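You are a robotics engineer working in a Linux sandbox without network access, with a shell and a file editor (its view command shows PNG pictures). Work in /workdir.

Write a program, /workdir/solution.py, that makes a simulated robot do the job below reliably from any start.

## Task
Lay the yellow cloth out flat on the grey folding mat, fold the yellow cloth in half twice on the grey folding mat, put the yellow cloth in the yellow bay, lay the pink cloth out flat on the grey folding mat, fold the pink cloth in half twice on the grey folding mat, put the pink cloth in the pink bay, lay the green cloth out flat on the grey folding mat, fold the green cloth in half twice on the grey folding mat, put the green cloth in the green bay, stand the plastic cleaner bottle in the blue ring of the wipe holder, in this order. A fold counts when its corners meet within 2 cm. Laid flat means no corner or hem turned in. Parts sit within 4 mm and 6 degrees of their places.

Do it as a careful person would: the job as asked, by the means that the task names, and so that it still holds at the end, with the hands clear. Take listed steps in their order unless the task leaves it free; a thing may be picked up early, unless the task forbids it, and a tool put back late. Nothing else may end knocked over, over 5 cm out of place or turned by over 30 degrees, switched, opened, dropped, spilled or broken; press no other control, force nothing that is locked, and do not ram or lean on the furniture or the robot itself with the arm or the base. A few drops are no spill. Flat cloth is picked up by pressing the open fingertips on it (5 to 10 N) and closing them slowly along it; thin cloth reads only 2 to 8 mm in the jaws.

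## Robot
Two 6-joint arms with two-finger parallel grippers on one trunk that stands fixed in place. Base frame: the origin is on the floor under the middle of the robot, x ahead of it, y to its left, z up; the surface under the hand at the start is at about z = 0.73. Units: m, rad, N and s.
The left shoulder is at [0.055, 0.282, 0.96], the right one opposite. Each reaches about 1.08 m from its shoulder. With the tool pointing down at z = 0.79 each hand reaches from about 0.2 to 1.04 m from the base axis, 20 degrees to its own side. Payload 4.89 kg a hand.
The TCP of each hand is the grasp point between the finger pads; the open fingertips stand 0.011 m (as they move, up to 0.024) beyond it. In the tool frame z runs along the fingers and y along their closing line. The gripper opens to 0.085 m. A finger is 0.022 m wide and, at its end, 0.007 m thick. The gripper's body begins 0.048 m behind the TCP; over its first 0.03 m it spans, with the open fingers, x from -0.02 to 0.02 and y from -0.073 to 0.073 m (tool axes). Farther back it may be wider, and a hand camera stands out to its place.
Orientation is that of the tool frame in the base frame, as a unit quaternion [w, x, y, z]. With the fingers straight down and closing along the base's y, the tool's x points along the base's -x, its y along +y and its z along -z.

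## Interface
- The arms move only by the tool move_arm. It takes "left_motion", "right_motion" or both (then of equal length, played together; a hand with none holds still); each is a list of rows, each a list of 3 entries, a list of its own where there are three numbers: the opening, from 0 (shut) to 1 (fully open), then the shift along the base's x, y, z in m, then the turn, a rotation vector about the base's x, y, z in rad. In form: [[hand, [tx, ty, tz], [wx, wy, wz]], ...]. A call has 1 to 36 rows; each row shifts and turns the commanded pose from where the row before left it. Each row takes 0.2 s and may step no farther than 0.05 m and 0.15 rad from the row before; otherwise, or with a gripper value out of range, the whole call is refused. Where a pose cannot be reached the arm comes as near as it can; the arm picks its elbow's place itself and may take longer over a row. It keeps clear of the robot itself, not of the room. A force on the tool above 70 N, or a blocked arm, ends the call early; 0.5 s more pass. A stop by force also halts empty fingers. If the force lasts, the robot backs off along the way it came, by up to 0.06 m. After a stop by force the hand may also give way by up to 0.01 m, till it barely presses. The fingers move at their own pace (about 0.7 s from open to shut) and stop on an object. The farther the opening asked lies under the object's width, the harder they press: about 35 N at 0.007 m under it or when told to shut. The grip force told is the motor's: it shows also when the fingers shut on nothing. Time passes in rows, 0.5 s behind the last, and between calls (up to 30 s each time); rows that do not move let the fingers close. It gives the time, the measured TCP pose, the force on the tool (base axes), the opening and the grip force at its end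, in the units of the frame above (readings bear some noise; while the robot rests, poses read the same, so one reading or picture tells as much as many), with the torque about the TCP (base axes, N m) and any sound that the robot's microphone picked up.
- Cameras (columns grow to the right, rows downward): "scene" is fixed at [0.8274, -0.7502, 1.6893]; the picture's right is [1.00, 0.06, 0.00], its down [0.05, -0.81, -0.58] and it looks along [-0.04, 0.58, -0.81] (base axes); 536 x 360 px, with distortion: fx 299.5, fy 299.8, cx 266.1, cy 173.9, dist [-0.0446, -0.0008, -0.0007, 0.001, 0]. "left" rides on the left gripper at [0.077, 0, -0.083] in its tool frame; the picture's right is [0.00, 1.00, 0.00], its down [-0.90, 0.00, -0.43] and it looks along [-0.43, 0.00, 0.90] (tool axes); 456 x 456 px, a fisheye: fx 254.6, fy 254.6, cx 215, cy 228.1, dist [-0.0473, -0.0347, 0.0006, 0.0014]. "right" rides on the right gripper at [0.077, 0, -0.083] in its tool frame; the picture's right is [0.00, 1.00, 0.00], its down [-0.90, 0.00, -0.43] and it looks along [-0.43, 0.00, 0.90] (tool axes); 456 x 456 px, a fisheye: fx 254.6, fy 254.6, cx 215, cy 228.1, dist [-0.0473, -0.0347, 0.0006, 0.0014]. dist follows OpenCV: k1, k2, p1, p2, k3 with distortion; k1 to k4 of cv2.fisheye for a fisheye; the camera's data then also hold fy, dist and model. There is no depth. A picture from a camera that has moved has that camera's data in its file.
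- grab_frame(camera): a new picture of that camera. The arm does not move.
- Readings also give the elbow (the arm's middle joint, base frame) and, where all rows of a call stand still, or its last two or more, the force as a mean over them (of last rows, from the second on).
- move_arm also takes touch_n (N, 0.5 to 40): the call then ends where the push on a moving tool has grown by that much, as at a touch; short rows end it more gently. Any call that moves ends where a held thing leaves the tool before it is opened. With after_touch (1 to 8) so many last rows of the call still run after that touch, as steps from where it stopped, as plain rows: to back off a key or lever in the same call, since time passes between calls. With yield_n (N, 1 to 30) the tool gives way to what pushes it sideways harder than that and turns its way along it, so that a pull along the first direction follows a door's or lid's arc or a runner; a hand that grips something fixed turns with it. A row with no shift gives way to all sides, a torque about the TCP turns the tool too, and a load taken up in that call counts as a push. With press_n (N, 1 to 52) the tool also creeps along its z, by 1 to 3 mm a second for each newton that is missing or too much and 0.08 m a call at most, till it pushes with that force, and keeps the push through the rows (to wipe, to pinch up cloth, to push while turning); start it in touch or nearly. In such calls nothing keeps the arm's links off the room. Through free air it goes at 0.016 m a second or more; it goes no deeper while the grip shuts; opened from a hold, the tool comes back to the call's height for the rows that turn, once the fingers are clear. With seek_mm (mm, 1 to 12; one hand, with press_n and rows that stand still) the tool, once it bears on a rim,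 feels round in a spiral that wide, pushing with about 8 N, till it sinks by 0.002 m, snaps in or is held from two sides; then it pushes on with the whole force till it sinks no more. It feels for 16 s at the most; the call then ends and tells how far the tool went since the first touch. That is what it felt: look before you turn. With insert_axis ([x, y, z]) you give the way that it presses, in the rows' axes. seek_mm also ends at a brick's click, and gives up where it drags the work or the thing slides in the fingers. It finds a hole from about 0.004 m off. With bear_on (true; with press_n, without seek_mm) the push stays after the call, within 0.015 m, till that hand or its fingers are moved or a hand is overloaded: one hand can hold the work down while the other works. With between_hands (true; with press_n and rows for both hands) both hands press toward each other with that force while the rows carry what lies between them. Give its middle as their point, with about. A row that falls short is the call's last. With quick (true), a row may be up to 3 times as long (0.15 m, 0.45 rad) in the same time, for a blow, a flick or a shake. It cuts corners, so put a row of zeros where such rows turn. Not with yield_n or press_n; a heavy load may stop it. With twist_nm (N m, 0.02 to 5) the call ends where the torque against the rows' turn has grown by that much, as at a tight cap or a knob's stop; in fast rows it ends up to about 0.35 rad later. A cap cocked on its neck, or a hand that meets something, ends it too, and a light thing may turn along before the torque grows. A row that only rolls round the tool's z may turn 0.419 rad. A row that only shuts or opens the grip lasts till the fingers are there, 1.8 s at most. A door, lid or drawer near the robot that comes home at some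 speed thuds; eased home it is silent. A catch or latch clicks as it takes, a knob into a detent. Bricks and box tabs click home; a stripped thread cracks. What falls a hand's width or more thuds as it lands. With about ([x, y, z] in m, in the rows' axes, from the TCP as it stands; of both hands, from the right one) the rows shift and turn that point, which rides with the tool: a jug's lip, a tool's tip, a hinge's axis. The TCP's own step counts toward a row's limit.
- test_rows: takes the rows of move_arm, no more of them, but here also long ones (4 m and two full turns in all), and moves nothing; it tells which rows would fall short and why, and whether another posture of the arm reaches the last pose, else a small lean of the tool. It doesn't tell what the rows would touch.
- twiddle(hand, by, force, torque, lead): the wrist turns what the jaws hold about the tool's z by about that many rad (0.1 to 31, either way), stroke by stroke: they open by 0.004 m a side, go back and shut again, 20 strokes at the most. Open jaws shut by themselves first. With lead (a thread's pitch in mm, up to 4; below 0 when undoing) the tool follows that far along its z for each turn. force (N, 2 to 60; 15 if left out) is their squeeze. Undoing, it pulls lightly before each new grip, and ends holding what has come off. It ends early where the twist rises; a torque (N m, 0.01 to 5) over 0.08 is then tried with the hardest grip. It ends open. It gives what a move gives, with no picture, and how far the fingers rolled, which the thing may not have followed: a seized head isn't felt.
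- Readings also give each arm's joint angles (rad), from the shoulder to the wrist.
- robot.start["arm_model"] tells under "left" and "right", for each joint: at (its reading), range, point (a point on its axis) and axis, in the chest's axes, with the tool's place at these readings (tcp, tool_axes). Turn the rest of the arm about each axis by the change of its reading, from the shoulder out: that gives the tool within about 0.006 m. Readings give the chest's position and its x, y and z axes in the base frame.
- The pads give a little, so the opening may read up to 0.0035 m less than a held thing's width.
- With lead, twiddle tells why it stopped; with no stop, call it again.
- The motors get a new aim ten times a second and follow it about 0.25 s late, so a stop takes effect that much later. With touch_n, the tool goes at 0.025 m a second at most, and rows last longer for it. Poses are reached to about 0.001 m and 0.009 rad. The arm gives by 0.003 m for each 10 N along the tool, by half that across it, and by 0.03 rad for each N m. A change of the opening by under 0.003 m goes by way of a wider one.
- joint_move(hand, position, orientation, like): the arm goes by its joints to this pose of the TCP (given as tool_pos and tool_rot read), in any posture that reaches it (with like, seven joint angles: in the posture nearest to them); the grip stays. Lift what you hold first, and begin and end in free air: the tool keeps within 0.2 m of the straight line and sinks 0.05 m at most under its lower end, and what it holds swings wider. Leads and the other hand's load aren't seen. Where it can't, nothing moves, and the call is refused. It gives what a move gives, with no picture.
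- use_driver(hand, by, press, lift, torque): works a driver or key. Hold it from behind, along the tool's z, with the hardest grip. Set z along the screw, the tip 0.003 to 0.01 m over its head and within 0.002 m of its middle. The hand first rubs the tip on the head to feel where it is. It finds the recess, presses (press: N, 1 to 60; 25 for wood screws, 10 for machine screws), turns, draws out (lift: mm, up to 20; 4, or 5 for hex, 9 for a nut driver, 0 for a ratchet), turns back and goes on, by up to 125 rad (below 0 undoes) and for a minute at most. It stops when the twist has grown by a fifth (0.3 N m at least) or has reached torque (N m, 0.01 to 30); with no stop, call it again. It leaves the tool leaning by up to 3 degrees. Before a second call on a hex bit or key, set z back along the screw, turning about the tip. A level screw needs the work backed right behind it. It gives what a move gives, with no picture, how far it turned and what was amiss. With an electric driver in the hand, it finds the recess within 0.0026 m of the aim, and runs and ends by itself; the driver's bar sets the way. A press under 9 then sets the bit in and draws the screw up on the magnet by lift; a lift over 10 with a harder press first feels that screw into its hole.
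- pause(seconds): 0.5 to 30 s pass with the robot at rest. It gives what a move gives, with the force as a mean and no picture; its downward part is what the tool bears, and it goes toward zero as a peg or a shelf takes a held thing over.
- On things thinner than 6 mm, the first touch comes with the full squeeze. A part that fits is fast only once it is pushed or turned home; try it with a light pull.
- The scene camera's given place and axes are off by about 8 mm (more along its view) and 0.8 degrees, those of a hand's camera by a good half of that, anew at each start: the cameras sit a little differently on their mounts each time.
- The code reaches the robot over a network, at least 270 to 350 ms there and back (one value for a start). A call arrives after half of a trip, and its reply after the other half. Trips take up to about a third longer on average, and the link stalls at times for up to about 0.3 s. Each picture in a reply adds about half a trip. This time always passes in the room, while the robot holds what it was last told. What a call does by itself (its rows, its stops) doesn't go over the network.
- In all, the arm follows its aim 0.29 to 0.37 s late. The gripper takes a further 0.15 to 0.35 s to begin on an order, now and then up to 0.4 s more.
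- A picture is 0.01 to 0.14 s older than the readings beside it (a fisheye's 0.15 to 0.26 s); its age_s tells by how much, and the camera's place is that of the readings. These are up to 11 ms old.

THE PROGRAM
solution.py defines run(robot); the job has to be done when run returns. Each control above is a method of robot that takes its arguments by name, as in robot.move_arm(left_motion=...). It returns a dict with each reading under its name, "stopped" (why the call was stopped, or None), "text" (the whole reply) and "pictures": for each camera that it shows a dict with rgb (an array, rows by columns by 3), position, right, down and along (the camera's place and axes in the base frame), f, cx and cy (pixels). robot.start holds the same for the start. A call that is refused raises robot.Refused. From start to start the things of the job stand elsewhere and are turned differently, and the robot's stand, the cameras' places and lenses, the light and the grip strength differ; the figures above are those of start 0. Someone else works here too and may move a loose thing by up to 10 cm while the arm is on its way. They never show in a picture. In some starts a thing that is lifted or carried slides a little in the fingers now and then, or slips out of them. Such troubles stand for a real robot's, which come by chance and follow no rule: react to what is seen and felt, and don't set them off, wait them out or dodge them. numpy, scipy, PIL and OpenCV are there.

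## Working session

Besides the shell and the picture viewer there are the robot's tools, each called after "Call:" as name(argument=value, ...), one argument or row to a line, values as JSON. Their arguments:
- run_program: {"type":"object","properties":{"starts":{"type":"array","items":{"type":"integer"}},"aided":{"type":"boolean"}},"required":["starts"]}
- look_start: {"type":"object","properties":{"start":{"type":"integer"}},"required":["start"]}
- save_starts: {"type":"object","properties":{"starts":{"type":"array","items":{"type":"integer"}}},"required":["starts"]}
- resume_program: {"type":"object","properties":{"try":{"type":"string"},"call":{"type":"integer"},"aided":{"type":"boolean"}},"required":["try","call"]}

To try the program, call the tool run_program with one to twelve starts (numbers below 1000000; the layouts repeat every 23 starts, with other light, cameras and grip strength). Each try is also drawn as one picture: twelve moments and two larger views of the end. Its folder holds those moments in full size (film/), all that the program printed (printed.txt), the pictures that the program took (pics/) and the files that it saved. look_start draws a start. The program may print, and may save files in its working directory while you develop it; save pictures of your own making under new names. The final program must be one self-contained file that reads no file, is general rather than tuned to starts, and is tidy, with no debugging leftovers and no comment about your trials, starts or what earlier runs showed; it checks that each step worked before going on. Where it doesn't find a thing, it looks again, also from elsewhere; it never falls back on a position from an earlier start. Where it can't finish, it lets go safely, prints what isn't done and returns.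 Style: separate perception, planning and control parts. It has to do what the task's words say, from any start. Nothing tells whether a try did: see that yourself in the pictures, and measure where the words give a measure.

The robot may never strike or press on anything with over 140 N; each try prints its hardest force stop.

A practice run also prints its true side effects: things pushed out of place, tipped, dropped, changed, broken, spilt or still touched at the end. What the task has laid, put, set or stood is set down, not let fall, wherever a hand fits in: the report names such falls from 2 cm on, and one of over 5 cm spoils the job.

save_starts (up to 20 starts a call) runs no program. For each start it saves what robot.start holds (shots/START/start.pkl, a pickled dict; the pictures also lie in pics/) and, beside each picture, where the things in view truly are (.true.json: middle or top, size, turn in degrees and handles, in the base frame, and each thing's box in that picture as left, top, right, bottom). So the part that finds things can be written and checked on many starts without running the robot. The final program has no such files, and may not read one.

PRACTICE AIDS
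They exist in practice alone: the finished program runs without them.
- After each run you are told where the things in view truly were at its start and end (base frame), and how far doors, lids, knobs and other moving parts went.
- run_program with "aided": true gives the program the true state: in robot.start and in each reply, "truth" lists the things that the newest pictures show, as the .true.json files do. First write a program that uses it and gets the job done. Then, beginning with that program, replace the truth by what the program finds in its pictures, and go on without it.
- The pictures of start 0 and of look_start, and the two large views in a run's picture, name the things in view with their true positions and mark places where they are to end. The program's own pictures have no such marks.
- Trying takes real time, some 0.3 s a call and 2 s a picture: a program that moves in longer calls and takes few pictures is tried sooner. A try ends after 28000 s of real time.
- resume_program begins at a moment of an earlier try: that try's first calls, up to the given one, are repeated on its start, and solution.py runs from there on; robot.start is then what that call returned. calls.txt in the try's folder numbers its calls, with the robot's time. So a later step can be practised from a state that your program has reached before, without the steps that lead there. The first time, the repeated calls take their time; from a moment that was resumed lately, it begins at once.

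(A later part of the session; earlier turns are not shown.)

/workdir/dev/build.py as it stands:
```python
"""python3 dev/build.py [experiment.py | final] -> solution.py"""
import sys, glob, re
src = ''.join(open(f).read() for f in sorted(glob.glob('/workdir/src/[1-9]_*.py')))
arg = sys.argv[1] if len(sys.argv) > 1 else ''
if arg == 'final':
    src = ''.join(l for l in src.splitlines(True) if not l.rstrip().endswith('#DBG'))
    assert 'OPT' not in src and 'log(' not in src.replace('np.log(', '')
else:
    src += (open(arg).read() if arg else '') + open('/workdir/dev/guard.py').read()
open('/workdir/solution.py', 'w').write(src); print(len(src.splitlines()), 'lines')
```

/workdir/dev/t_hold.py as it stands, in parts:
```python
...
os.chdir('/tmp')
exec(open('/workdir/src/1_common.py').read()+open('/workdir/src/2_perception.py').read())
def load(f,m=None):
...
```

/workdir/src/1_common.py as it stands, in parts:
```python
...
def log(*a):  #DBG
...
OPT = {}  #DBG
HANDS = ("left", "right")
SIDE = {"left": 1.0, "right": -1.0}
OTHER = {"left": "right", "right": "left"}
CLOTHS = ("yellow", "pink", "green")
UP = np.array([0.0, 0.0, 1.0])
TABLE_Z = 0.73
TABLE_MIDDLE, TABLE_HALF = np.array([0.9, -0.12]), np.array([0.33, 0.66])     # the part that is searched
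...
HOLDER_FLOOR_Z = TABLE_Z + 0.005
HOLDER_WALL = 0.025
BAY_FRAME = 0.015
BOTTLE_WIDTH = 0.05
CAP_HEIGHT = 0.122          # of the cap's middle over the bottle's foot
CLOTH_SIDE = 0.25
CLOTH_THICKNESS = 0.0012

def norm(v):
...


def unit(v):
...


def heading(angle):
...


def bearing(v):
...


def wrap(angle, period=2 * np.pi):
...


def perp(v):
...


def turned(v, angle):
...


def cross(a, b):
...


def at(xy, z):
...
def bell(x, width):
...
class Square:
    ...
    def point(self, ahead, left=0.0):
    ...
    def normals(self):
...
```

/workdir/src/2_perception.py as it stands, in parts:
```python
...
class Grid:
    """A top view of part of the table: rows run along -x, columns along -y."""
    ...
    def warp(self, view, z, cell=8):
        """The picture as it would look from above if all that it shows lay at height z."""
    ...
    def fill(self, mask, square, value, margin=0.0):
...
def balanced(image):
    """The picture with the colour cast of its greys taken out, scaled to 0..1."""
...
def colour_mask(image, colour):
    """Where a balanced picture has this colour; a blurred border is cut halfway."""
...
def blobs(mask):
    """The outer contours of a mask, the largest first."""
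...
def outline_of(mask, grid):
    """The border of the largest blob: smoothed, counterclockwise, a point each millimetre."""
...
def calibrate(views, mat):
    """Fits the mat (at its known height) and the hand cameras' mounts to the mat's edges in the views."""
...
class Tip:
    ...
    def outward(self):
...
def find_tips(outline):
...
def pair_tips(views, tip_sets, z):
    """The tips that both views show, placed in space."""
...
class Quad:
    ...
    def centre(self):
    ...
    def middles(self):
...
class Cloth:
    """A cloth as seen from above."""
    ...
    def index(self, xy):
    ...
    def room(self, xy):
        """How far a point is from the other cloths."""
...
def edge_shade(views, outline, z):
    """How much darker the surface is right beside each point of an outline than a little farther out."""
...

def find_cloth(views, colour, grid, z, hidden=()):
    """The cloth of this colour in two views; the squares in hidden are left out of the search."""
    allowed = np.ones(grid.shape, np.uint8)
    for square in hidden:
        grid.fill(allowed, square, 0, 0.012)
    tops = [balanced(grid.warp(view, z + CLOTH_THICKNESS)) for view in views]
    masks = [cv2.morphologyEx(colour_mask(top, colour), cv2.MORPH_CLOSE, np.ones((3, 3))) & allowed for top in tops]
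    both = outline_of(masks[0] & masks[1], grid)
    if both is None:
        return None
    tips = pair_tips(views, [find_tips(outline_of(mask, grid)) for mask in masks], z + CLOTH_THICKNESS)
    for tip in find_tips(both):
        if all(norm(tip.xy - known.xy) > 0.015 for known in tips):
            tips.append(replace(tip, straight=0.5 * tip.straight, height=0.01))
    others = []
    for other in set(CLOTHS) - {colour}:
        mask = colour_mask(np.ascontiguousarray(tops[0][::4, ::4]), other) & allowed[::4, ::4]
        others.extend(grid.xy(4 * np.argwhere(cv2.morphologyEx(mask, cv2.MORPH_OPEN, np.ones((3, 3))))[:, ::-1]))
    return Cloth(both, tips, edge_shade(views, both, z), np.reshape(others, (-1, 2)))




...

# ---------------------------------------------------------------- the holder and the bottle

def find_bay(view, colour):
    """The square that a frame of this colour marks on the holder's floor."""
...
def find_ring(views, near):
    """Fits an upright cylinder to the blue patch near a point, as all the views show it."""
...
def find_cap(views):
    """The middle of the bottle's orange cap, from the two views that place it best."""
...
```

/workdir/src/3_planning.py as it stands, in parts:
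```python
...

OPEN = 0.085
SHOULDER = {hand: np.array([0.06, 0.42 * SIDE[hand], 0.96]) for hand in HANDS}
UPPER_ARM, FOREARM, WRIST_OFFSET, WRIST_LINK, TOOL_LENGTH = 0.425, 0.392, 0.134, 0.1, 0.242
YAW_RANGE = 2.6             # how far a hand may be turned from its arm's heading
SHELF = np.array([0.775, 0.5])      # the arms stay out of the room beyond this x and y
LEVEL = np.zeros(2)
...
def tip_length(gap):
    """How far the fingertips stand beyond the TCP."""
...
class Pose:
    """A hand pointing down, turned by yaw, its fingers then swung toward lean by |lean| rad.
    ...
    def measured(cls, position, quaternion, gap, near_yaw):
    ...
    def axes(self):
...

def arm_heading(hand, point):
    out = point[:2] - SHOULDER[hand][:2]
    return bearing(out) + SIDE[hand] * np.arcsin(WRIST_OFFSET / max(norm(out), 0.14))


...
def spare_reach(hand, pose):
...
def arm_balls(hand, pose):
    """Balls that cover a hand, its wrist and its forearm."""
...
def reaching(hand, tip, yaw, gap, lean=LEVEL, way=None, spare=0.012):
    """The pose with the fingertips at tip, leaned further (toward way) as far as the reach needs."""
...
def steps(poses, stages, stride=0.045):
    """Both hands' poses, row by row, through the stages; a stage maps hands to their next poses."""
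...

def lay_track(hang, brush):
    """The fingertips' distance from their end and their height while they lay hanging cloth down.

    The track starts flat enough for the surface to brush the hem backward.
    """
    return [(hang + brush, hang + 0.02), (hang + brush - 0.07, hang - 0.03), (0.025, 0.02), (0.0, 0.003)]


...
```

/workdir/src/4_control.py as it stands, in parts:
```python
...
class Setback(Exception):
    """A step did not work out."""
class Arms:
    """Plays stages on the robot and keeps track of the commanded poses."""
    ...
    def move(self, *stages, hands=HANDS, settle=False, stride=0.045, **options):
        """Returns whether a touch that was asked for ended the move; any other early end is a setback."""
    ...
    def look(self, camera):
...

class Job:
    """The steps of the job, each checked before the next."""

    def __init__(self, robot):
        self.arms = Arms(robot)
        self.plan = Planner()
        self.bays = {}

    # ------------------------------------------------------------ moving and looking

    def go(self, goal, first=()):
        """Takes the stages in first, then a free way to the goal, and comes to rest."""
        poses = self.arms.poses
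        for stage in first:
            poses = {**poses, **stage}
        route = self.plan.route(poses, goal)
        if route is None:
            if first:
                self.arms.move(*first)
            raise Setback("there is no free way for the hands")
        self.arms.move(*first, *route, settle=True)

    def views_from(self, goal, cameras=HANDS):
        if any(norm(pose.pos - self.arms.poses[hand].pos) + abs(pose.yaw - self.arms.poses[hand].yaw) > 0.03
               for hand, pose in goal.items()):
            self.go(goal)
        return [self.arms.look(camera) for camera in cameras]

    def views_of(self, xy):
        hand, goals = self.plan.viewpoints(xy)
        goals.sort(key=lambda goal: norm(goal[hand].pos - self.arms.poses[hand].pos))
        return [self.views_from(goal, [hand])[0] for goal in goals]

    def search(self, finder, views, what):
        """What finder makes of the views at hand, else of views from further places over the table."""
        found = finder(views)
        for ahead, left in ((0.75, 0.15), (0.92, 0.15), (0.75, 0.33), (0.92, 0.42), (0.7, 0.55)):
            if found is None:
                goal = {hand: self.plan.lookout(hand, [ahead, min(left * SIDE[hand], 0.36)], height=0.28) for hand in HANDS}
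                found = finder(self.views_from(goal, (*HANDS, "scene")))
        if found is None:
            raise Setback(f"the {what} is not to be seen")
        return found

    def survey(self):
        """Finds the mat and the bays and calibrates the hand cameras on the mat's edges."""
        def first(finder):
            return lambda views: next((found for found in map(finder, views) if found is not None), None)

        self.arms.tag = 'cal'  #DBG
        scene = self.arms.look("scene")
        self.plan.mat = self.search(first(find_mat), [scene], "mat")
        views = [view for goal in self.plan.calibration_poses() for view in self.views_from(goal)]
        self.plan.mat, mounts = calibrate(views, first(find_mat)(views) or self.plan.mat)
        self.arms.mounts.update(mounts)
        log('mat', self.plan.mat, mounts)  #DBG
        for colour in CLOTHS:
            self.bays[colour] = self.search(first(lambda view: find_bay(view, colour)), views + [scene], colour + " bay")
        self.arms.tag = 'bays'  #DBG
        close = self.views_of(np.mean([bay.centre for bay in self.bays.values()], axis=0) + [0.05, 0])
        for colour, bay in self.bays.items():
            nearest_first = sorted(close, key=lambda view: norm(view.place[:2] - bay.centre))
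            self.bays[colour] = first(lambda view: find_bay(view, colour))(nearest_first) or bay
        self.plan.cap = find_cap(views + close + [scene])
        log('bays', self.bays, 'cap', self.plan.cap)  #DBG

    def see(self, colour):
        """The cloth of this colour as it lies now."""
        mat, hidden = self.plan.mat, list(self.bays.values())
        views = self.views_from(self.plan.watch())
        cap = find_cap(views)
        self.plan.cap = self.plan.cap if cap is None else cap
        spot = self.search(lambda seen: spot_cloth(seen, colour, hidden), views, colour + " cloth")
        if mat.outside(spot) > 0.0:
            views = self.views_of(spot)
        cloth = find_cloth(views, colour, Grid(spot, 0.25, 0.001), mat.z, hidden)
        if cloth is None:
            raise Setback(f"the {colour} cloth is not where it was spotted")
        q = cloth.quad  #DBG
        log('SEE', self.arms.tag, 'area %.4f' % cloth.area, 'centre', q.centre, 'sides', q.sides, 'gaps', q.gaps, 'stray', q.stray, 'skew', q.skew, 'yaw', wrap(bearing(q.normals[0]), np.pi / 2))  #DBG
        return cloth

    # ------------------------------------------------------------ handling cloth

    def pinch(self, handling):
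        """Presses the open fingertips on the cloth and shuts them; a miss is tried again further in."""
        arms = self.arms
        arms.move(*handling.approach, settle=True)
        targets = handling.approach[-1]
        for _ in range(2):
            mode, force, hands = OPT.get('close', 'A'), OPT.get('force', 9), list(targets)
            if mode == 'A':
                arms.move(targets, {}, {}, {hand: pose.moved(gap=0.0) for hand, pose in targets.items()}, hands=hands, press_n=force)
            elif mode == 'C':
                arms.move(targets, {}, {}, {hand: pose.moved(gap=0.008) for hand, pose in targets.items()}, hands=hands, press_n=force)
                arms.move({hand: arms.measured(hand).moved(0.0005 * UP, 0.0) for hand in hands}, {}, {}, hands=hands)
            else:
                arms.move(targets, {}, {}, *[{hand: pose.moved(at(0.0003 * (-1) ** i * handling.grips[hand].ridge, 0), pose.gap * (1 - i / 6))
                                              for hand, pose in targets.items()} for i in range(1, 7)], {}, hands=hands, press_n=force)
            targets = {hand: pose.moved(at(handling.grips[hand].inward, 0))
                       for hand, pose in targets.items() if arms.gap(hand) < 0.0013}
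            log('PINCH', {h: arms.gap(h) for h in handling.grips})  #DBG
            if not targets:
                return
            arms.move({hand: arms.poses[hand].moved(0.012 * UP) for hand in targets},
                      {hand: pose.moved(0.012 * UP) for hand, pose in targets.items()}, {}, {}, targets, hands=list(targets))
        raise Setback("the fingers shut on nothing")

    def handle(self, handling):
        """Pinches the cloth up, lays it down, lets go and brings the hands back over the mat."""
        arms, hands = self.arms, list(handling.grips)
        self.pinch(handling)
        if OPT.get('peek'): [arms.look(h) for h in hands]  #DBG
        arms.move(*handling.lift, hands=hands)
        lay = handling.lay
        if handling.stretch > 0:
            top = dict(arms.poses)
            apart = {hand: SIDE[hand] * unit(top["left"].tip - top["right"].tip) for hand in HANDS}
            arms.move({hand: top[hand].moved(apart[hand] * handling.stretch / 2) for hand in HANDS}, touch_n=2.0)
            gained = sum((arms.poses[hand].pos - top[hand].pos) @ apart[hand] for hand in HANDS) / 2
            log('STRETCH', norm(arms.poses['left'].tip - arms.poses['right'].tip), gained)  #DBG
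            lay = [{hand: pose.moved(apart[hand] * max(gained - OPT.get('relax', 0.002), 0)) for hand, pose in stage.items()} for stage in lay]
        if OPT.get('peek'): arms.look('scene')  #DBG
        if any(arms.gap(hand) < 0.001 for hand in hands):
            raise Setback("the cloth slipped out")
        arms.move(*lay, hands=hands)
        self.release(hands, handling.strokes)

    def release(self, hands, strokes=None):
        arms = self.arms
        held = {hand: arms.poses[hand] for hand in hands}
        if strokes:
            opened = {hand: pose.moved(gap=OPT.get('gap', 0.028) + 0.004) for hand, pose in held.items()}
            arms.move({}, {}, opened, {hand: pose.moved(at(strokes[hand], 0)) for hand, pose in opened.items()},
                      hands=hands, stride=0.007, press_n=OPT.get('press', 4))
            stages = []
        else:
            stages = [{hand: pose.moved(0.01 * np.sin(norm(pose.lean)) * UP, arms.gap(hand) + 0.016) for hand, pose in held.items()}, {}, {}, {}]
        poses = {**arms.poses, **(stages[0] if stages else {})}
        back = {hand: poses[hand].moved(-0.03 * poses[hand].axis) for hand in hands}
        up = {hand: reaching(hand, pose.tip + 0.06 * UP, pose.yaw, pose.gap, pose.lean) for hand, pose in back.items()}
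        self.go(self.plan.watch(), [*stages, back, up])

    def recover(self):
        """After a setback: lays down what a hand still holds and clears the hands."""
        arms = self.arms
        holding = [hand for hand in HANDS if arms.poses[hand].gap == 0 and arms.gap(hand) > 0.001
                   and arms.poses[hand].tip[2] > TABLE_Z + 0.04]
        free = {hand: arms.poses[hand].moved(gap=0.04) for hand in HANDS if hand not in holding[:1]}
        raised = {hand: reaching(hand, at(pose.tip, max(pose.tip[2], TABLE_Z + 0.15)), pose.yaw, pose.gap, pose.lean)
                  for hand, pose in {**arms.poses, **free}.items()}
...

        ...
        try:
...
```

```bash
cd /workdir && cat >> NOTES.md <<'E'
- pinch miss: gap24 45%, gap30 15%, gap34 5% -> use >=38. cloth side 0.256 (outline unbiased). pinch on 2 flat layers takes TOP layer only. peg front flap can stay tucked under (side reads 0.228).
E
python3 - <<'E'
import re
p='src/1_common.py'; s=open(p).read()
s=s.replace("CLOTH_SIDE = 0.25\n","CLOTH_SIDE = 0.256\n").replace("HOLDER_WALL = 0.025\n","HOLDER_WALL = 0.013         # its thickness\n")
open(p,'w').write(s)

p='src/2_perception.py'; s=open(p).read()
a=s.index('def find_cloth('); b=s.index('# ---------------------------------------------------------------- the holder and the bottle')
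s=s[:a]+'''def cloth_mask(top, colour, grid, bay):
    """Where a top view has this colour, less the narrow frame of the bay that has it too."""
    mask = cv2.morphologyEx(colour_mask(top, colour), cv2.MORPH_CLOSE, np.ones((3, 3)))
    away = np.ones(grid.shape, np.uint8)
    grid.fill(away, bay, 0, HOLDER_WALL)
    if (mask > away).any():
        width = int(1.7 * BAY_FRAME / grid.step) | 1
        away |= cv2.morphologyEx(mask, cv2.MORPH_OPEN, np.ones((width, width)))
    return mask & away


def find_cloth(views, colour, grid, z, bays):
    """The cloth of this colour in two views."""
    tops = [balanced(grid.warp(view, z + CLOTH_THICKNESS)) for view in views]
    masks = [cloth_mask(top, colour, grid, bays[colour]) for top in tops]
    both = outline_of(masks[0] & masks[1], grid)
    if both is None:
        return None
    tips = pair_tips(views, [find_tips(outline_of(mask, grid)) for mask in masks], z + CLOTH_THICKNESS)
    for tip in find_tips(both):
        if all(norm(tip.xy - known.xy) > 0.015 for known in tips):
            tips.append(replace(tip, straight=0.5 * tip.straight, height=0.01))
    others = np.zeros((0, 2))
    for other in set(CLOTHS) - {colour}:
        mask = colour_mask(np.ascontiguousarray(tops[0][::4, ::4]), other)
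        points = grid.xy(4 * np.argwhere(cv2.morphologyEx(mask, cv2.MORPH_OPEN, np.ones((3, 3))))[:, ::-1])
        others = np.vstack([others, points[bays[other].outside(points) > HOLDER_WALL]])
    return Cloth(both, tips, edge_shade(views, both, z), others)


def spot_cloth(views, colour, bay):
    """The middle of the largest patch of this colour on the table in any of the views."""
    grid = Grid(TABLE_MIDDLE, TABLE_HALF, 0.004)
    patches = []
    for view in views:
        mask = cloth_mask(balanced(grid.warp(view, TABLE_Z + 0.01)), colour, grid, bay)
        patches += blobs(cv2.morphologyEx(mask, cv2.MORPH_OPEN, np.ones((5, 5))))[:1]
    patch = max(patches, key=cv2.contourArea, default=None)
    if patch is None or cv2.contourArea(patch) * grid.step ** 2 < 0.003:
        return None
    return grid.xy(patch[:, 0].mean(0))


def is_flat(cloth):
    """Whether all four hems lie out straight at their full length."""
    quad = cloth.quad
    return (quad.sides.min() > CLOTH_SIDE - 0.012 and quad.sides.max() < 1.1 * CLOTH_SIDE and quad.skew < 0.12
            and quad.gaps.max() < 0.008 and quad.stray < 0.009)


def is_folded(cloth, folds):
    """Whether the outline is that of the cloth halved once or twice, with its layers on each other."""
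    quad = cloth.quad
    sides = np.roll(quad.sides, -quad.sides.argmin())
    excess = sides - CLOTH_SIDE / np.array([2, folds, 2, folds])
    return (excess.min() > -0.014 and excess.max() < 0.013 and quad.skew < 0.15
            and quad.gaps.max() < 0.014 and quad.stray < 0.012)


def is_stowed(views, colour, bay):
    """Whether a folded cloth covers the middle of its bay and keeps within the walls."""
    grid = Grid(bay.centre, bay.side / 2 + 0.04, 0.001)
    masks = [colour_mask(balanced(grid.warp(view, bay.z + 0.004)), colour) for view in views]
    middle, within = np.zeros((2, *grid.shape), np.uint8)
    grid.fill(middle, bay, 1, -BAY_FRAME - 0.003)
    grid.fill(within, bay, 1, 0.004)
    covered, beyond = (masks[0] & masks[1] & middle).sum(), ((masks[0] & masks[1]) > within).sum()
    log('STOWED', covered * grid.step ** 2 / (CLOTH_SIDE / 2) ** 2, beyond * grid.step ** 2)  #DBG
    return covered * grid.step ** 2 > 0.7 * (CLOTH_SIDE / 2) ** 2 and beyond * grid.step ** 2 < 0.0002


'''+s[b:]
open(p,'w').write(s)

p='src/3_planning.py'; s=open(p).read()
a=s.index('def lay_track(')
s=s[:a]+'''def lay_track(hang, brush, last=0.003):
    """The fingertips' distance from their end and their height while they lay hanging cloth down.

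    The track starts flat enough for the surface to brush the hem backward.
    """
    return [(hang + brush, hang + 0.02), (hang + brush - 0.07, hang - 0.03), (0.025, last + 0.017), (0.0, last)]


def peg_track(hang, brush):
    """A lay that overshoots and comes back, which brushes the flap in front of the fingers outward."""
    back = OPT.get('back', 0.015)
    return lay_track(hang, brush)[:2] + [(0.01, 0.036), (-back, 0.028), (-back, 0.028), (-back, 0.015), (0.0, 0.003)]


@dataclass
class Grip:
    """A pinch. Its directions are those at pick-up; they turn with the hand."""
    xy: np.ndarray          # where the fingertips come down, midway between them
    ridge: np.ndarray       # along the pleat that they raise
    facing: np.ndarray      # what has to point forward when the cloth is laid
    inward: np.ndarray      # the step to a second try
    gap: float = PINCH_GAP
    stroke: np.ndarray = None       # draws the pleat flat on letting go
    lean: np.ndarray = field(default_factory=LEVEL.copy)
    drift: np.ndarray = None        # the hand's shift while the fingers shut
    force: float = 9.0


@dataclass
class Handling:
    """One go at a cloth. Approach, lift and lay are lists of stages."""
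    grips: dict
    approach: list
    lift: list
    lay: list
    strokes: dict           # with which the hands flatten their pleats as they let go
    way: np.ndarray         # in which the cloth is laid
    stretch: float = 0.0    # how far two hands may part to pull the cloth taut before they lay it


class Planner:
    """Finds poses and paths that the arms can reach without meeting each other, the bottle or the shelf."""

    def __init__(self):
        self.mat = None
        self.bays = {}
        self.cap = None
        self.random = np.random.default_rng(0)

    # ------------------------------------------------------------ free motion

    def clear(self, poses):
        balls = {hand: arm_balls(hand, pose) for hand, pose in poses.items()}
        for hand, (points, radii) in balls.items():
            pose = poses[hand]
            if spare_reach(hand, pose) < 0.002 or abs(pose.yaw - arm_heading(hand, pose.pos)) > YAW_RANGE:
                return False
            if (norm(np.maximum(SHELF - points[:, :2], 0)) < radii + 0.005).any():
                return False
            if self.cap is not None:
                over = np.maximum(points[:, 2] - self.cap[2], 0)
                if (np.hypot(norm(points[:, :2] - self.cap[:2]), over) < radii + 0.035).any():
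                    return False
        if len(balls) < 2:
            return True
        (a, a_radii), (b, b_radii) = balls.values()
        return (norm(a[:, None] - b) - a_radii[:, None] - b_radii).min() > 0.012

    def passable(self, poses, stages):
        return all(self.clear(row) for row in list(steps(poses, stages))[:0:-2])

    def park(self, hand):
        return reaching(hand, np.array([0.6, 0.42 * SIDE[hand] - 0.04, TABLE_Z + 0.27]), 0.0, OPEN)

    def route(self, poses, goal):
        """Stages through free air to the goal, or None."""
        parked = {hand: self.park(hand) for hand in HANDS}
        for via in ([], *([{hand: pose}] for hand, pose in goal.items()), [parked]):
            if self.passable(poses, via + [{**poses, **goal}]):
                return via + [{**poses, **goal}]
        return None

    def lookout(self, hand, xy, yaw=0.0, height=0.235):
        """A pose over a spot, drawn back toward the robot as far as it takes to be clear."""
        for back in np.arange(0, 0.3, 0.03):
            pose = reaching(hand, at(xy, TABLE_Z + height) - [back, 0, 0], yaw, OPEN)
            if self.clear({hand: pose}):
                break
        return pose

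    def watch(self):
        """Both hands over the mat, where their cameras see all of it."""
        return {hand: self.lookout(hand, self.mat.centre + [0.01, 0.11 * SIDE[hand]]) for hand in HANDS}

    def calibration_poses(self):
        return [{hand: self.lookout(hand, self.mat.centre + [-0.06, apart * SIDE[hand]], yaw * SIDE[hand], height)
                 for hand in HANDS} for apart, yaw, height in ((0.16, 0.9, 0.26), (0.13, -0.9, 0.19))]

    def viewpoints(self, xy, hand=None):
        """A hand and two goals from which its camera sees a spot, with the other hand away."""
        hand = hand or ("left" if xy[1] > self.mat.centre[1] else "right")
        middle = np.clip(xy, [0.6, -0.6], [0.92, SHELF[1] - 0.2])
        return hand, [{hand: self.lookout(hand, middle + [0, side * SIDE[hand]]), OTHER[hand]: self.park(OTHER[hand])}
                      for side in (0.07, -0.07)]

    # ------------------------------------------------------------ pinching and laying

    def floor(self, grip):
        """The height of the surface under a grip, or None where a finger would meet a wall of the holder."""
        reach = grip.gap / 2 + 0.007
        points = np.array([grip.xy + a * 0.011 * grip.ridge + b * reach * perp(grip.ridge)
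                           for a in (-1, 1) for b in np.linspace(-1, 1, 5)])
        outside = np.min([bay.outside(points) for bay in self.bays.values()], axis=0)
        if outside.min() > HOLDER_WALL + 0.004:
            return self.mat.z
        return HOLDER_FLOOR_Z if outside.max() < -0.003 else None

    def pinch_poses(self, hand, grip):
        """The poses just over the cloth in which a hand can make this grip."""
        ahead, z = arm_heading(hand, grip.xy), self.floor(grip)
        for yaw in ahead + wrap(bearing(grip.ridge) + np.array([0, np.pi]) - ahead) if z else ():
            way = heading(ahead + wrap(yaw - ahead, np.pi))
            pose = reaching(hand, at(grip.xy, z + 0.003), yaw, grip.gap, grip.lean, way, spare=0.006)
            if norm(pose.lean - grip.lean) < 0.45 and self.clear({hand: pose}):
                yield pose.moved(finger_dip(pose) * UP)

    def approach(self, poses, pinches):
        over = {hand: reaching(hand, pose.tip + 0.07 * UP, pose.yaw, pose.gap, pose.lean) for hand, pose in pinches.items()}
        stages = self.route(poses, {**{hand: self.park(hand) for hand in HANDS}, **over})
        return stages and stages + [{hand: pose.moved(0.01 * UP) for hand, pose in pinches.items()}, pinches]

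    def carry(self, poses, grips, end, way, track, z=None, tilt=0.0, stretch=0.0):
        """The go that lifts the cloth at these grips and lays it toward way along a track, or None.

        The point midway between the hands ends at end, and the hands then lean ahead by tilt.
        """
        z = self.mat.z if z is None else z
        middle = np.mean([grip.xy for grip in grips.values()], axis=0)
        facing = sum(grip.facing for grip in grips.values())
        if len(grips) == 2:
            normal = perp(grips["left"].xy - middle)
            facing = normal * np.sign(normal @ facing)
        turn = wrap(bearing(way) - bearing(facing))
        spins = {hand: turn + wrap(bearing(way) - bearing(grip.facing) - turn) for hand, grip in grips.items()}

        def held(pinches, point, share=1.0, lean=LEVEL):
            stage = {}
            for hand, grip in grips.items():
                pose = reaching(hand, point + at(turned(grip.xy - middle, share * turn), 0),
                                pinches[hand].yaw + share * spins[hand], 0.0, turned(grip.lean, share * turn) + lean)
                stage[hand] = pose.moved(finger_dip(pose) * UP)
            return stage

        choices = [dict(zip(grips, choice)) for choice in product(*(self.pinch_poses(*item) for item in grips.items()))]
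        for pinches in sorted(choices, key=lambda choice: sum(abs(pose.yaw + 0.6 * SIDE[hand]) for hand, pose in choice.items())):
            points = [at(end - back * way, z + height) for back, height in track]
            lay = [held(pinches, point, lean=-way * tilt * (1 - back / track[0][0])) for point, (back, _) in zip(points, track)]
            if not (self.clear(pinches) and all(self.clear(stage) for stage in lay)):
                continue
            raised = at(middle, min(z + 0.13, points[0][2]))
            shares = (0.0, 0.35, 0.7) if abs(turn) > 0.4 else (0.0,)
            lift = [held(pinches, raised + share * (points[0] - raised), share) for share in shares] + lay[:1]
            approach = self.approach(poses, pinches)
            if approach and self.passable(approach[-3], approach[-2:] + lift + lay[1:]):
                strokes = {hand: turned(grip.stroke, spins[hand]) for hand, grip in grips.items() if grip.stroke is not None}
                return Handling(grips, approach, lift, lay[1:], strokes, way, stretch)
        return None

    # ------------------------------------------------------------ laying flat

    def lanes(self):
        """The end and the direction of each line along which a cloth can be drawn out over the mat."""
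        for slant, side in product((0.65, -0.65, 0.0), (1, -1)):
            way = side * heading(self.mat.yaw + np.pi / 2 + slant)
            middle = self.mat.point(-0.025, 0.005) if slant else self.mat.point(-0.05, 0.06)
            yield middle + 0.155 * way, way

    def trail(self, poses, grip, cloth):
        """One hand lifts the cloth and draws it out in a line, so that its corners show."""
        def cost(hand, end, way):
            crowded = min(cloth.room(end - back * way) for back in (0, 0.1, 0.2, 0.3, 0.36)) < 0.07
            far = max(norm(xy - SHOULDER[hand][:2]) for xy in (grip.xy, end, end - 0.37 * way))
            return abs(wrap(bearing(way) - bearing(grip.facing))) / 2 + 5 * norm(end - 0.37 * way - grip.xy) + 5 * crowded + 8 * far

        for hand, (end, way) in sorted(product(HANDS, self.lanes()), key=lambda choice: cost(choice[0], *choice[1])):
            found = self.carry(poses, {hand: grip}, end, way, lay_track(0.32, 0.05))
            if found:
                return found
        return None

    def spread(self, poses, option):
        """Two hands lift the cloth, pull it taut and lay it over the mat."""
        for pair in sorted((option.grips, option.grips[::-1]), key=lambda pair: pair[1].xy[1] - pair[0].xy[1]):
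            grips = dict(zip(HANDS, pair))
            line = pair[0].xy - pair[1].xy
            if abs(wrap(bearing(line) - self.mat.yaw - np.pi / 2)) > 1.95:
                continue
            side = np.sign(cross(pair[0].facing + pair[1].facing, line))
            end = self.mat.point((0.04 if option.pegged else 0.07) * side - 0.012, max(norm(line) - CLOTH_SIDE, 0) / 2)
            found = self.carry(poses, grips, end, side * heading(self.mat.yaw),
                               peg_track(0.21, 0.04) if option.pegged else lay_track(0.22, 0.045),
                               stretch=max(option.span - norm(line), 0))
            if found:
                return found
        return None

    def stretched(self, lay, top, taut):
        """The stages of a lay for hands that have parted from top to taut; it shifts clear of the holder."""
        apart = unit(top["left"].tip - top["right"].tip)
        before, after = ((poses["left"].tip - poses["right"].tip) @ apart for poses in (top, taut))
        gained = max(after - before - 0.004, 0)
        aside = (max(before + gained, CLOTH_SIDE) - max(before, CLOTH_SIDE)) / 2
        log('STRETCH', after, gained)  #DBG
        return [{hand: reaching(hand, pose.tip + (SIDE[hand] * gained / 2 + aside) * apart, pose.yaw, pose.gap, pose.lean)
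                 for hand, pose in stage.items()} for stage in lay]

    def flatten(self, poses, cloth, held, missed):
        """The most promising next go at a cloth that is not flat.

        Held are the points by which it was last laid, missed those where pinches have failed since.
        """
        def rank(option):
            misses = sum(norm(grip.xy - xy) < 0.012 for grip in option.grips for xy in missed)
            return option.score * 0.3 ** misses * np.exp(0.15 * self.random.standard_normal())

        options = sorted(flattening_options(cloth, held), key=rank, reverse=True)
        log('options', [(o.kind, round(float(o.score), 2)) for o in options[:6]])  #DBG
        for option in options:
            found = self.spread(poses, option) if len(option.grips) == 2 else self.trail(poses, option.grips[0], cloth)
            if found:
                log('chosen', option.kind + '%.2f' % option.score, {h: (np.round(g.xy, 3).tolist(), round(float(bearing(g.ridge)), 2)) for h, g in found.grips.items()})  #DBG
                return found
        return None

    # ------------------------------------------------------------ folding and putting away

    def first_fold(self, poses, cloth):
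        """Both hands lift the cloth by its middle line and lay it down doubled, turned to suit the next fold.

        The half that ends underneath is left a little longer, so that its hem can be pinched.
        """
        quad = cloth.quad
        sides = {hand: np.argmax(SIDE[hand] * quad.normals @ perp(heading(self.mat.yaw))) for hand in HANDS}
        along = unit(quad.middles[sides["left"]] - quad.middles[sides["right"]])
        for slant, side in product((0.9, 0.7, -0.9, -0.7), (-1, 1)):
            facing, way = -side * perp(along), side * heading(self.mat.yaw + slant)
            grips = {hand: Grip(quad.middles[k] - 0.014 * SIDE[hand] * along - OPT.get('ledge', 0.004) * facing, along, facing,
                                -0.008 * SIDE[hand] * along) for hand, k in sides.items()}
            found = self.carry(poses, grips, self.mat.point(-0.012) + 0.045 * way, way, lay_track(0.11, 0.06, 0.005))
            if found:
                log('chosen', 'F1', {h: (np.round(g.xy, 3).tolist(), round(float(bearing(g.ridge)), 2)) for h, g in found.grips.items()})  #DBG
                return found
        return None

    def second_fold(self, poses, cloth, crease):
        """Both hands lift the doubled cloth by its middle line; its crease lies toward crease.

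        They lean apart, so that the outer corners of the fingertips pinch right at the cloth's edges.
        """
        quad = cloth.quad
        first = np.argmax(quad.normals @ crease)
        along = unit(quad.middles[first] - quad.middles[first - 2])
        ends = [(quad.middles[first], along, 0.006), (quad.middles[first - 2], -along, OPT.get('inset2', 0.004))]
        ends.sort(key=lambda end: -end[0][1])
        for lean, side, slant in product((0.25, 0.32, 0.4), (1, -1), (0.0, 0.4, -0.4)):
            way = side * heading(self.mat.yaw + slant)
            facing = perp(along) * np.sign(perp(along) @ way)
            grips = {hand: Grip(xy - (inset + 0.011) * out, out, facing, -0.003 * out, lean=-lean * out, force=OPT.get('force2', 9.0))
                     for hand, (xy, out, inset) in zip(HANDS, ends)}
            found = self.carry(poses, grips, self.mat.point(-0.02) + 0.045 * way, way, lay_track(0.11, 0.06, 0.007))
            if found:
                log('chosen', 'F2', {h: (np.round(g.xy, 3).tolist(), round(float(bearing(g.ridge)), 2)) for h, g in found.grips.items()})  #DBG
                return found
        return None

    def stow(self, poses, cloth, crease, bay):
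        """One hand lifts the folded cloth by its crease and lays it in the middle of its bay.

        One finger holds the layers still while the other, on the mat, pushes the crease up against it.
        """
        side = np.argmax(cloth.quad.normals @ crease)
        out = cloth.quad.normals[side]
        bite = OPT.get('bite', 0.034)
        gap = bite + 0.008
        grip = Grip(cloth.quad.middles[side] + (gap / 2 - bite) * out, perp(out), out, -0.004 * out, gap,
                    lean=-0.06 * out, drift=-gap / 2 * out)
        for way in sorted(bay.normals(), key=lambda way: -way @ out):
            found = self.carry(poses, {"right": grip}, bay.centre + 0.034 * way, way, lay_track(0.1, 0.05, 0.01), bay.z, 0.4)
            if found:
                log('chosen', 'ST', {h: (np.round(g.xy, 3).tolist(), round(float(bearing(g.ridge)), 2)) for h, g in found.grips.items()})  #DBG
                return found
        return None

    # ------------------------------------------------------------ the bottle

    def bottle_pose(self, foot, gap, lean):
        """The right hand round the body of an upright bottle whose foot is at this point."""
        yaw = arm_heading("right", foot) + 0.03
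        return Pose(foot + 0.078 * UP, yaw, gap, lean * heading(yaw))

    def bottle_lean(self, foot):
        """The least lean with which the right hand reaches the bottle and can lift it, or None."""
        for lean in np.arange(0.75, 1.2, 0.025):
            if all(spare_reach("right", self.bottle_pose(foot + rise * UP, OPEN, lean)) > 0.003 for rise in (0, 0.04)):
                return lean
        return None


@dataclass
class Option:
    """A way to take hold of a cloth: one grip to trail it by, or two to spread it by."""
    score: float
    grips: list
    span: float = 0.0       # up to which two hands may part
    pegged: bool = False
    kind: str = ''  #DBG


def corner_grip(tip, facing):
    """A pleat along the line that halves a corner."""
    out = tip.outward
    return Grip(tip.xy - 0.021 * out, out, facing, -0.009 * out, stroke=0.014 * out)


def hem_grip(xy, out, facing):
    """A pleat across a hem, just inside it."""
    return Grip(xy - 0.011 * out, out, facing, -0.008 * out, stroke=0.008 * out)


def peg_grip(xy, front, aside):
    """A pleat along the front hem, right at its end: the cloth then hangs at its full width, as if pegged out."""
    return Grip(xy - (PINCH_GAP / 2 + OPT.get('stub', 0.012)) * front - 0.011 * aside, aside, front, -0.005 * (front + aside),
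                stroke=(0.03 + OPT.get('back', 0.015)) * front + 0.003 * aside)


def corner_beliefs(cloth, held):
    """Each tip with the belief (0..1) that it is one of the cloth's four corners."""
    def hung(points):
        """How far points lie from the line between the held ones."""
        line = np.linspace(held[0], held[-1], 20)
        return norm(points[..., None, :] - line).min(-1)

    for tip in cloth.tips:
        pleated = 0.45 * bell(tip.angle - 0.8, 0.35) * min(tip.straight / 0.025, 1)
        # Only a corner gets this far from the rest of the cloth, and a corner hangs lowest.
        far_out = 0.7 * np.clip((norm(cloth.outline - tip.xy).max() / CLOTH_SIDE - 1.1) / 0.15, 0, 1)
        lowest = 0.45 * bell(hung(cloth.outline).max() - hung(tip.xy), 0.012) if held else 0.0
        belief = 1 - (1 - max(tip.cornerness, pleated, 0.04)) * (1 - max(far_out, lowest) * (tip.angle < 2.1))
        yield belief * (1.0 if cloth.room(tip.xy - 0.02 * tip.outward) > 0.04 else 0.1), tip


def front_of(cloth, a, b):
    """Across the line between two points, away from the cloth's middle."""
    normal = perp(unit(a - b))
    return normal * (1 if normal @ (a - cloth.centre) > 0 else -1)


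def pair_option(cloth, a, b, belief):
    """Spreading the cloth by two tips, taken for the ends of one hem."""
    distance, along, front = norm(a.xy - b.xy), unit(a.xy - b.xy), front_of(cloth, a.xy, b.xy)
    border = cloth.border(a.xy, b.xy)
    bulge = (cloth.outline[border] - a.xy) @ front
    score = (belief * (0.25 + 0.75 * bell(max(bulge.max(), 0), 0.03)) * (0.4 + 0.6 * bell(distance - CLOTH_SIDE, 0.04))
             * (0.6 + 0.4 * np.mean(cloth.shade[border] < 0.12)))
    grips, pegs = [], 0
    for tip, aside in ((a, along), (b, -along)):
        hem, flank = sorted(tip.legs, key=lambda leg: leg @ aside)
        if abs(tip.angle - np.pi / 2) < 0.35 and tip.straight > 0.02 and hem @ aside < -0.5 and flank @ front < 0:
            own_front = unit(-flank + np.sign(perp(hem) @ -flank) * perp(hem))
            grips.append(peg_grip(tip.xy, own_front, perp(own_front) * np.sign(perp(own_front) @ -hem)))
            pegs += 1
        else:
            grips.append(corner_grip(tip, turned(tip.outward, np.pi / 4 * np.sign(cross(aside, front)))))
    taut = distance > 0.98 * CLOTH_SIDE and np.abs(bulge).max() < 0.006
    return Option(score, grips, 0.0 if taut else 1.36 * CLOTH_SIDE, pegs == 2,
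                  kind='P%d_' % pegs,  #DBG
                  )


def kite_options(cloth, head, tail, belief):
    """Spreading a drawn-out cloth by one end and by a hem near the other, which lets a free corner hang lowest."""
    for way in (1, -1):
        run = cloth.run(tail, way)
        length = norm(run[-1] - run[0])
        if length > 0.045:
            i = max(min(len(run) - 24, 150), 35)
            out = -way * perp(unit(run[min(i + 9, len(run) - 1)] - run[i - 9]))
            along = unit(head.xy - run[i])
            front = perp(along) * np.sign(perp(along) @ out)
            yield Option(0.5 * belief * (0.4 + 0.6 * bell(tail.angle - np.pi / 2, 0.4)) * min(0.3 + length / 0.14, 1.2),
                         [corner_grip(head, front), hem_grip(run[i], out, front)], 1.36 * CLOTH_SIDE,
                         kind='K',  #DBG
                         )


def flattening_options(cloth, held):
    cover = cloth.area / CLOTH_SIDE ** 2
    crumpled = np.clip((0.7 - cover) / 0.2, 0.1, 1)
    corners = list(corner_beliefs(cloth, held))
    for belief, tip in corners:
        again = any(norm(tip.xy - xy) < 0.05 for xy in held)
        yield Option((0.02 + 0.13 * belief) * crumpled * (0.3 if again else 1), [corner_grip(tip, -tip.outward)],
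                     kind='T',  #DBG
                     )
    for angle in (0.0, np.pi / 2, 0.8, -0.8):
        yield Option(0.002, [Grip(cloth.centre, heading(angle), heading(angle), 0.01 * heading(angle))],
                     kind='C',  #DBG
                     )
    for (belief_a, a), (belief_b, b) in combinations(corners, 2):
        distance, belief = norm(a.xy - b.xy) / CLOTH_SIDE, np.sqrt(belief_a * belief_b)
        if 0.72 < distance < 1.1:
            yield pair_option(cloth, a, b, belief * (0.6 + cover))
        elif distance > 1.12:
            yield from kite_options(cloth, a, b, belief * crumpled)
            yield from kite_options(cloth, b, a, belief * crumpled)
        # Held by a corner and by any far point, the cloth lets a neighbour of that corner hang lowest.
        if distance > 0.55 and not all(any(norm(tip.xy - xy) < 0.05 for xy in held) for tip in (a, b)):
            front = front_of(cloth, a.xy, b.xy)
            yield Option((0.17 * max(belief_a, belief_b) + 0.1 * belief) * min(distance + 0.1, 1) * crumpled,
                         [corner_grip(a, front), corner_grip(b, front)], 1.36 * CLOTH_SIDE,
                         kind='S',  #DBG
                         )
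'''
s=s.replace("OPEN = 0.085\n","OPEN = 0.085\nPINCH_GAP = 0.038           # fingers that start closer together often slide over the cloth\n")
s=s.replace('''def arm_heading(hand, point):''','''def finger_dip(pose):
    """How far the lowest corner of a leaning hand's fingertips lies under their middle."""
    return 0.011 * abs(pose.axes[2, 0]) + (pose.gap / 2 + 0.007) * abs(pose.axes[2, 1])


def arm_heading(hand, point):''')
open(p,'w').write(s)

p='src/4_control.py'; s=open(p).read()
a=s.index('class Job:')
s=s[:a]+'''class Job:
    """The steps of the job, each checked before the next."""

    def __init__(self, robot):
        self.arms = Arms(robot)
        self.plan = Planner()
        self.ring = None

    # ------------------------------------------------------------ moving and looking

    def go(self, goal, first=()):
        """Takes the stages in first, then a free way to the goal, and comes to rest."""
        poses = self.arms.poses
        for stage in first:
            poses = {**poses, **stage}
        route = self.plan.route(poses, goal)
        if route is None:
            if first:
                self.arms.move(*first)
            raise Setback("there is no free way for the hands")
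        self.arms.move(*first, *route, settle=True)

    def views_from(self, goal, cameras=HANDS):
        if any(norm(pose.pos - self.arms.poses[hand].pos) + abs(pose.yaw - self.arms.poses[hand].yaw) > 0.03
               for hand, pose in goal.items()):
            self.go(goal)
        return [self.arms.look(camera) for camera in cameras]

    def views_of(self, xy, hand=None):
        hand, goals = self.plan.viewpoints(xy, hand)
        goals.sort(key=lambda goal: norm(goal[hand].pos - self.arms.poses[hand].pos))
        return [self.views_from(goal, [hand])[0] for goal in goals]

    def search(self, finder, views, what):
        """What finder makes of the views at hand, else of views from further places over the table."""
        found = finder(views)
        for ahead, left in ((0.75, 0.15), (0.92, 0.15), (0.75, 0.33), (0.92, 0.42), (0.7, 0.55)):
            if found is None:
                goal = {hand: self.plan.lookout(hand, [ahead, min(left * SIDE[hand], 0.36)], height=0.28) for hand in HANDS}
                found = finder(self.views_from(goal, (*HANDS, "scene")))
        if found is None:
            raise Setback(f"the {what} is not to be seen")
        return found

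    def survey(self):
        """Finds the mat, the bays and the ring, and calibrates the hand cameras on the mat's edges."""
        def first(finder):
            return lambda views: next((found for found in map(finder, views) if found is not None), None)

        self.arms.tag = 'cal'  #DBG
        plan, scene = self.plan, self.arms.look("scene")
        plan.mat = self.search(first(find_mat), [scene], "mat")
        views = [view for goal in plan.calibration_poses() for view in self.views_from(goal)]
        plan.mat, mounts = calibrate(views, first(find_mat)(views) or plan.mat)
        self.arms.mounts.update(mounts)
        log('mat', plan.mat, mounts)  #DBG
        for colour in CLOTHS:
            plan.bays[colour] = self.search(first(lambda view: find_bay(view, colour)), views + [scene], colour + " bay")
        self.arms.tag = 'bays'  #DBG
        holder = np.mean([bay.centre for bay in plan.bays.values()], axis=0)
        close = self.views_of(holder + [0.05, 0])
        for colour, bay in plan.bays.items():
            nearest_first = sorted(close, key=lambda view: norm(view.place[:2] - bay.centre))
            plan.bays[colour] = first(lambda view: find_bay(view, colour))(nearest_first) or bay
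        self.ring = self.search(lambda seen: find_ring(seen, holder), close, "blue ring")
        plan.cap = find_cap(views + close + [scene])
        log('bays', plan.bays, 'cap', plan.cap, self.ring)  #DBG

    def see(self, colour):
        """The cloth of this colour as it lies now."""
        plan = self.plan
        views = self.views_from(plan.watch())
        cap = find_cap(views)
        plan.cap = plan.cap if cap is None else cap
        spot = self.search(lambda seen: spot_cloth(seen, colour, plan.bays[colour]), views, colour + " cloth")
        if plan.mat.outside(spot) > 0.0:
            views = self.views_of(spot)
        cloth = find_cloth(views, colour, Grid(spot, 0.25, 0.001), plan.mat.z, plan.bays)
        if cloth is None:
            raise Setback(f"the {colour} cloth is not where it was spotted")
        q = cloth.quad  #DBG
        log('SEE', self.arms.tag, 'area %.4f' % cloth.area, 'centre', q.centre, 'sides', q.sides, 'gaps', q.gaps, 'stray', q.stray, 'skew', q.skew, 'yaw', wrap(bearing(q.normals[0]), np.pi / 2))  #DBG
        return cloth

    # ------------------------------------------------------------ handling cloth

    def pinch(self, handling):
        """Presses the open fingertips on the cloth and shuts them; a miss is tried again further in."""
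        arms, grips = self.arms, handling.grips
        arms.move(*handling.approach, settle=True)
        targets = handling.approach[-1]
        for _ in range(2):
            closing = [{hand: pose.moved(gap=0.0) for hand, pose in targets.items()}]
            if any(grips[hand].drift is not None for hand in targets):
                closing = [{hand: pose.moved(at(share * grips[hand].drift, 0), (1 - share) * pose.gap)
                            for hand, pose in targets.items()} for share in np.linspace(0, 1, 9)[1:]] + [{}, {}]
            arms.move(targets, {}, {}, *closing, hands=list(targets), press_n=max(grips[hand].force for hand in targets))
            targets = {hand: pose.moved(at(grips[hand].inward, 0), pose.gap + 0.004)
                       for hand, pose in targets.items() if arms.gap(hand) < 0.0013}
            log('PINCH', {h: arms.gap(h) for h in grips})  #DBG
            if not targets:
                return
            arms.move({hand: arms.poses[hand].moved(0.012 * UP) for hand in targets},
                      {hand: pose.moved(0.012 * UP) for hand, pose in targets.items()}, {}, {}, targets, hands=list(targets))
        raise Setback("the fingers shut on nothing")

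    def handle(self, handling):
        """Pinches the cloth up, lays it down, lets go and returns where the fingers left it."""
        arms, hands = self.arms, list(handling.grips)
        self.pinch(handling)
        if OPT.get('peek'): tag = arms.tag; arms.tag = 'p' + tag; [arms.look(h) for h in hands]  #DBG
        arms.move(*handling.lift, hands=hands)
        lay = handling.lay
        if handling.stretch > 0:
            top = dict(arms.poses)
            apart = unit(top["left"].tip - top["right"].tip) * handling.stretch / 2
            arms.move({hand: top[hand].moved(SIDE[hand] * apart) for hand in HANDS}, touch_n=2.0)
            lay = self.plan.stretched(lay, top, arms.poses)
        if OPT.get('peek'): arms.look('scene'); arms.tag = tag  #DBG
        if any(arms.gap(hand) < 0.001 for hand in hands):
            raise Setback("the cloth slipped out")
        arms.move(*lay, hands=hands)
        self.release(hands, handling.strokes)
        return [pose.tip[:2] for pose in lay[-1].values()]

    def release(self, hands, strokes=None):
        """Lets go, drawing the pleats flat along the strokes, and brings the hands back over the mat."""
        arms, stages = self.arms, []
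        held = {hand: arms.poses[hand] for hand in hands}
        if strokes:
            def opening(share, gap):
                return {hand: pose.moved(at(share * strokes[hand], 0) + (tip_length(0) - tip_length(gap)) * pose.axis, gap)
                        for hand, pose in held.items()}
            arms.move({}, {}, opening(0.0, 0.012), opening(0.4, PINCH_GAP + 0.004), opening(1.0, PINCH_GAP + 0.004),
                      hands=hands, stride=0.008, press_n=4)
        else:
            stages = [{hand: pose.moved(0.002 * UP, arms.gap(hand) + 0.014) for hand, pose in held.items()}, {}, {}, {}]
        poses = {**arms.poses, **(stages[0] if stages else {})}
        back = {hand: poses[hand].moved(-0.03 * poses[hand].axis) for hand in hands}
        up = {hand: reaching(hand, pose.tip + 0.06 * UP, pose.yaw, pose.gap, pose.lean) for hand, pose in back.items()}
        self.go(self.plan.watch(), [*stages, back, up])

    def recover(self):
        """After a setback: lays down what a hand still holds and clears the hands."""
        arms = self.arms
        holding = [hand for hand in HANDS if arms.poses[hand].gap == 0 and arms.gap(hand) > 0.001
                   and arms.poses[hand].tip[2] > TABLE_Z + 0.04][:1]
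        free = {hand: arms.poses[hand].moved(gap=0.03) for hand in HANDS if hand not in holding}
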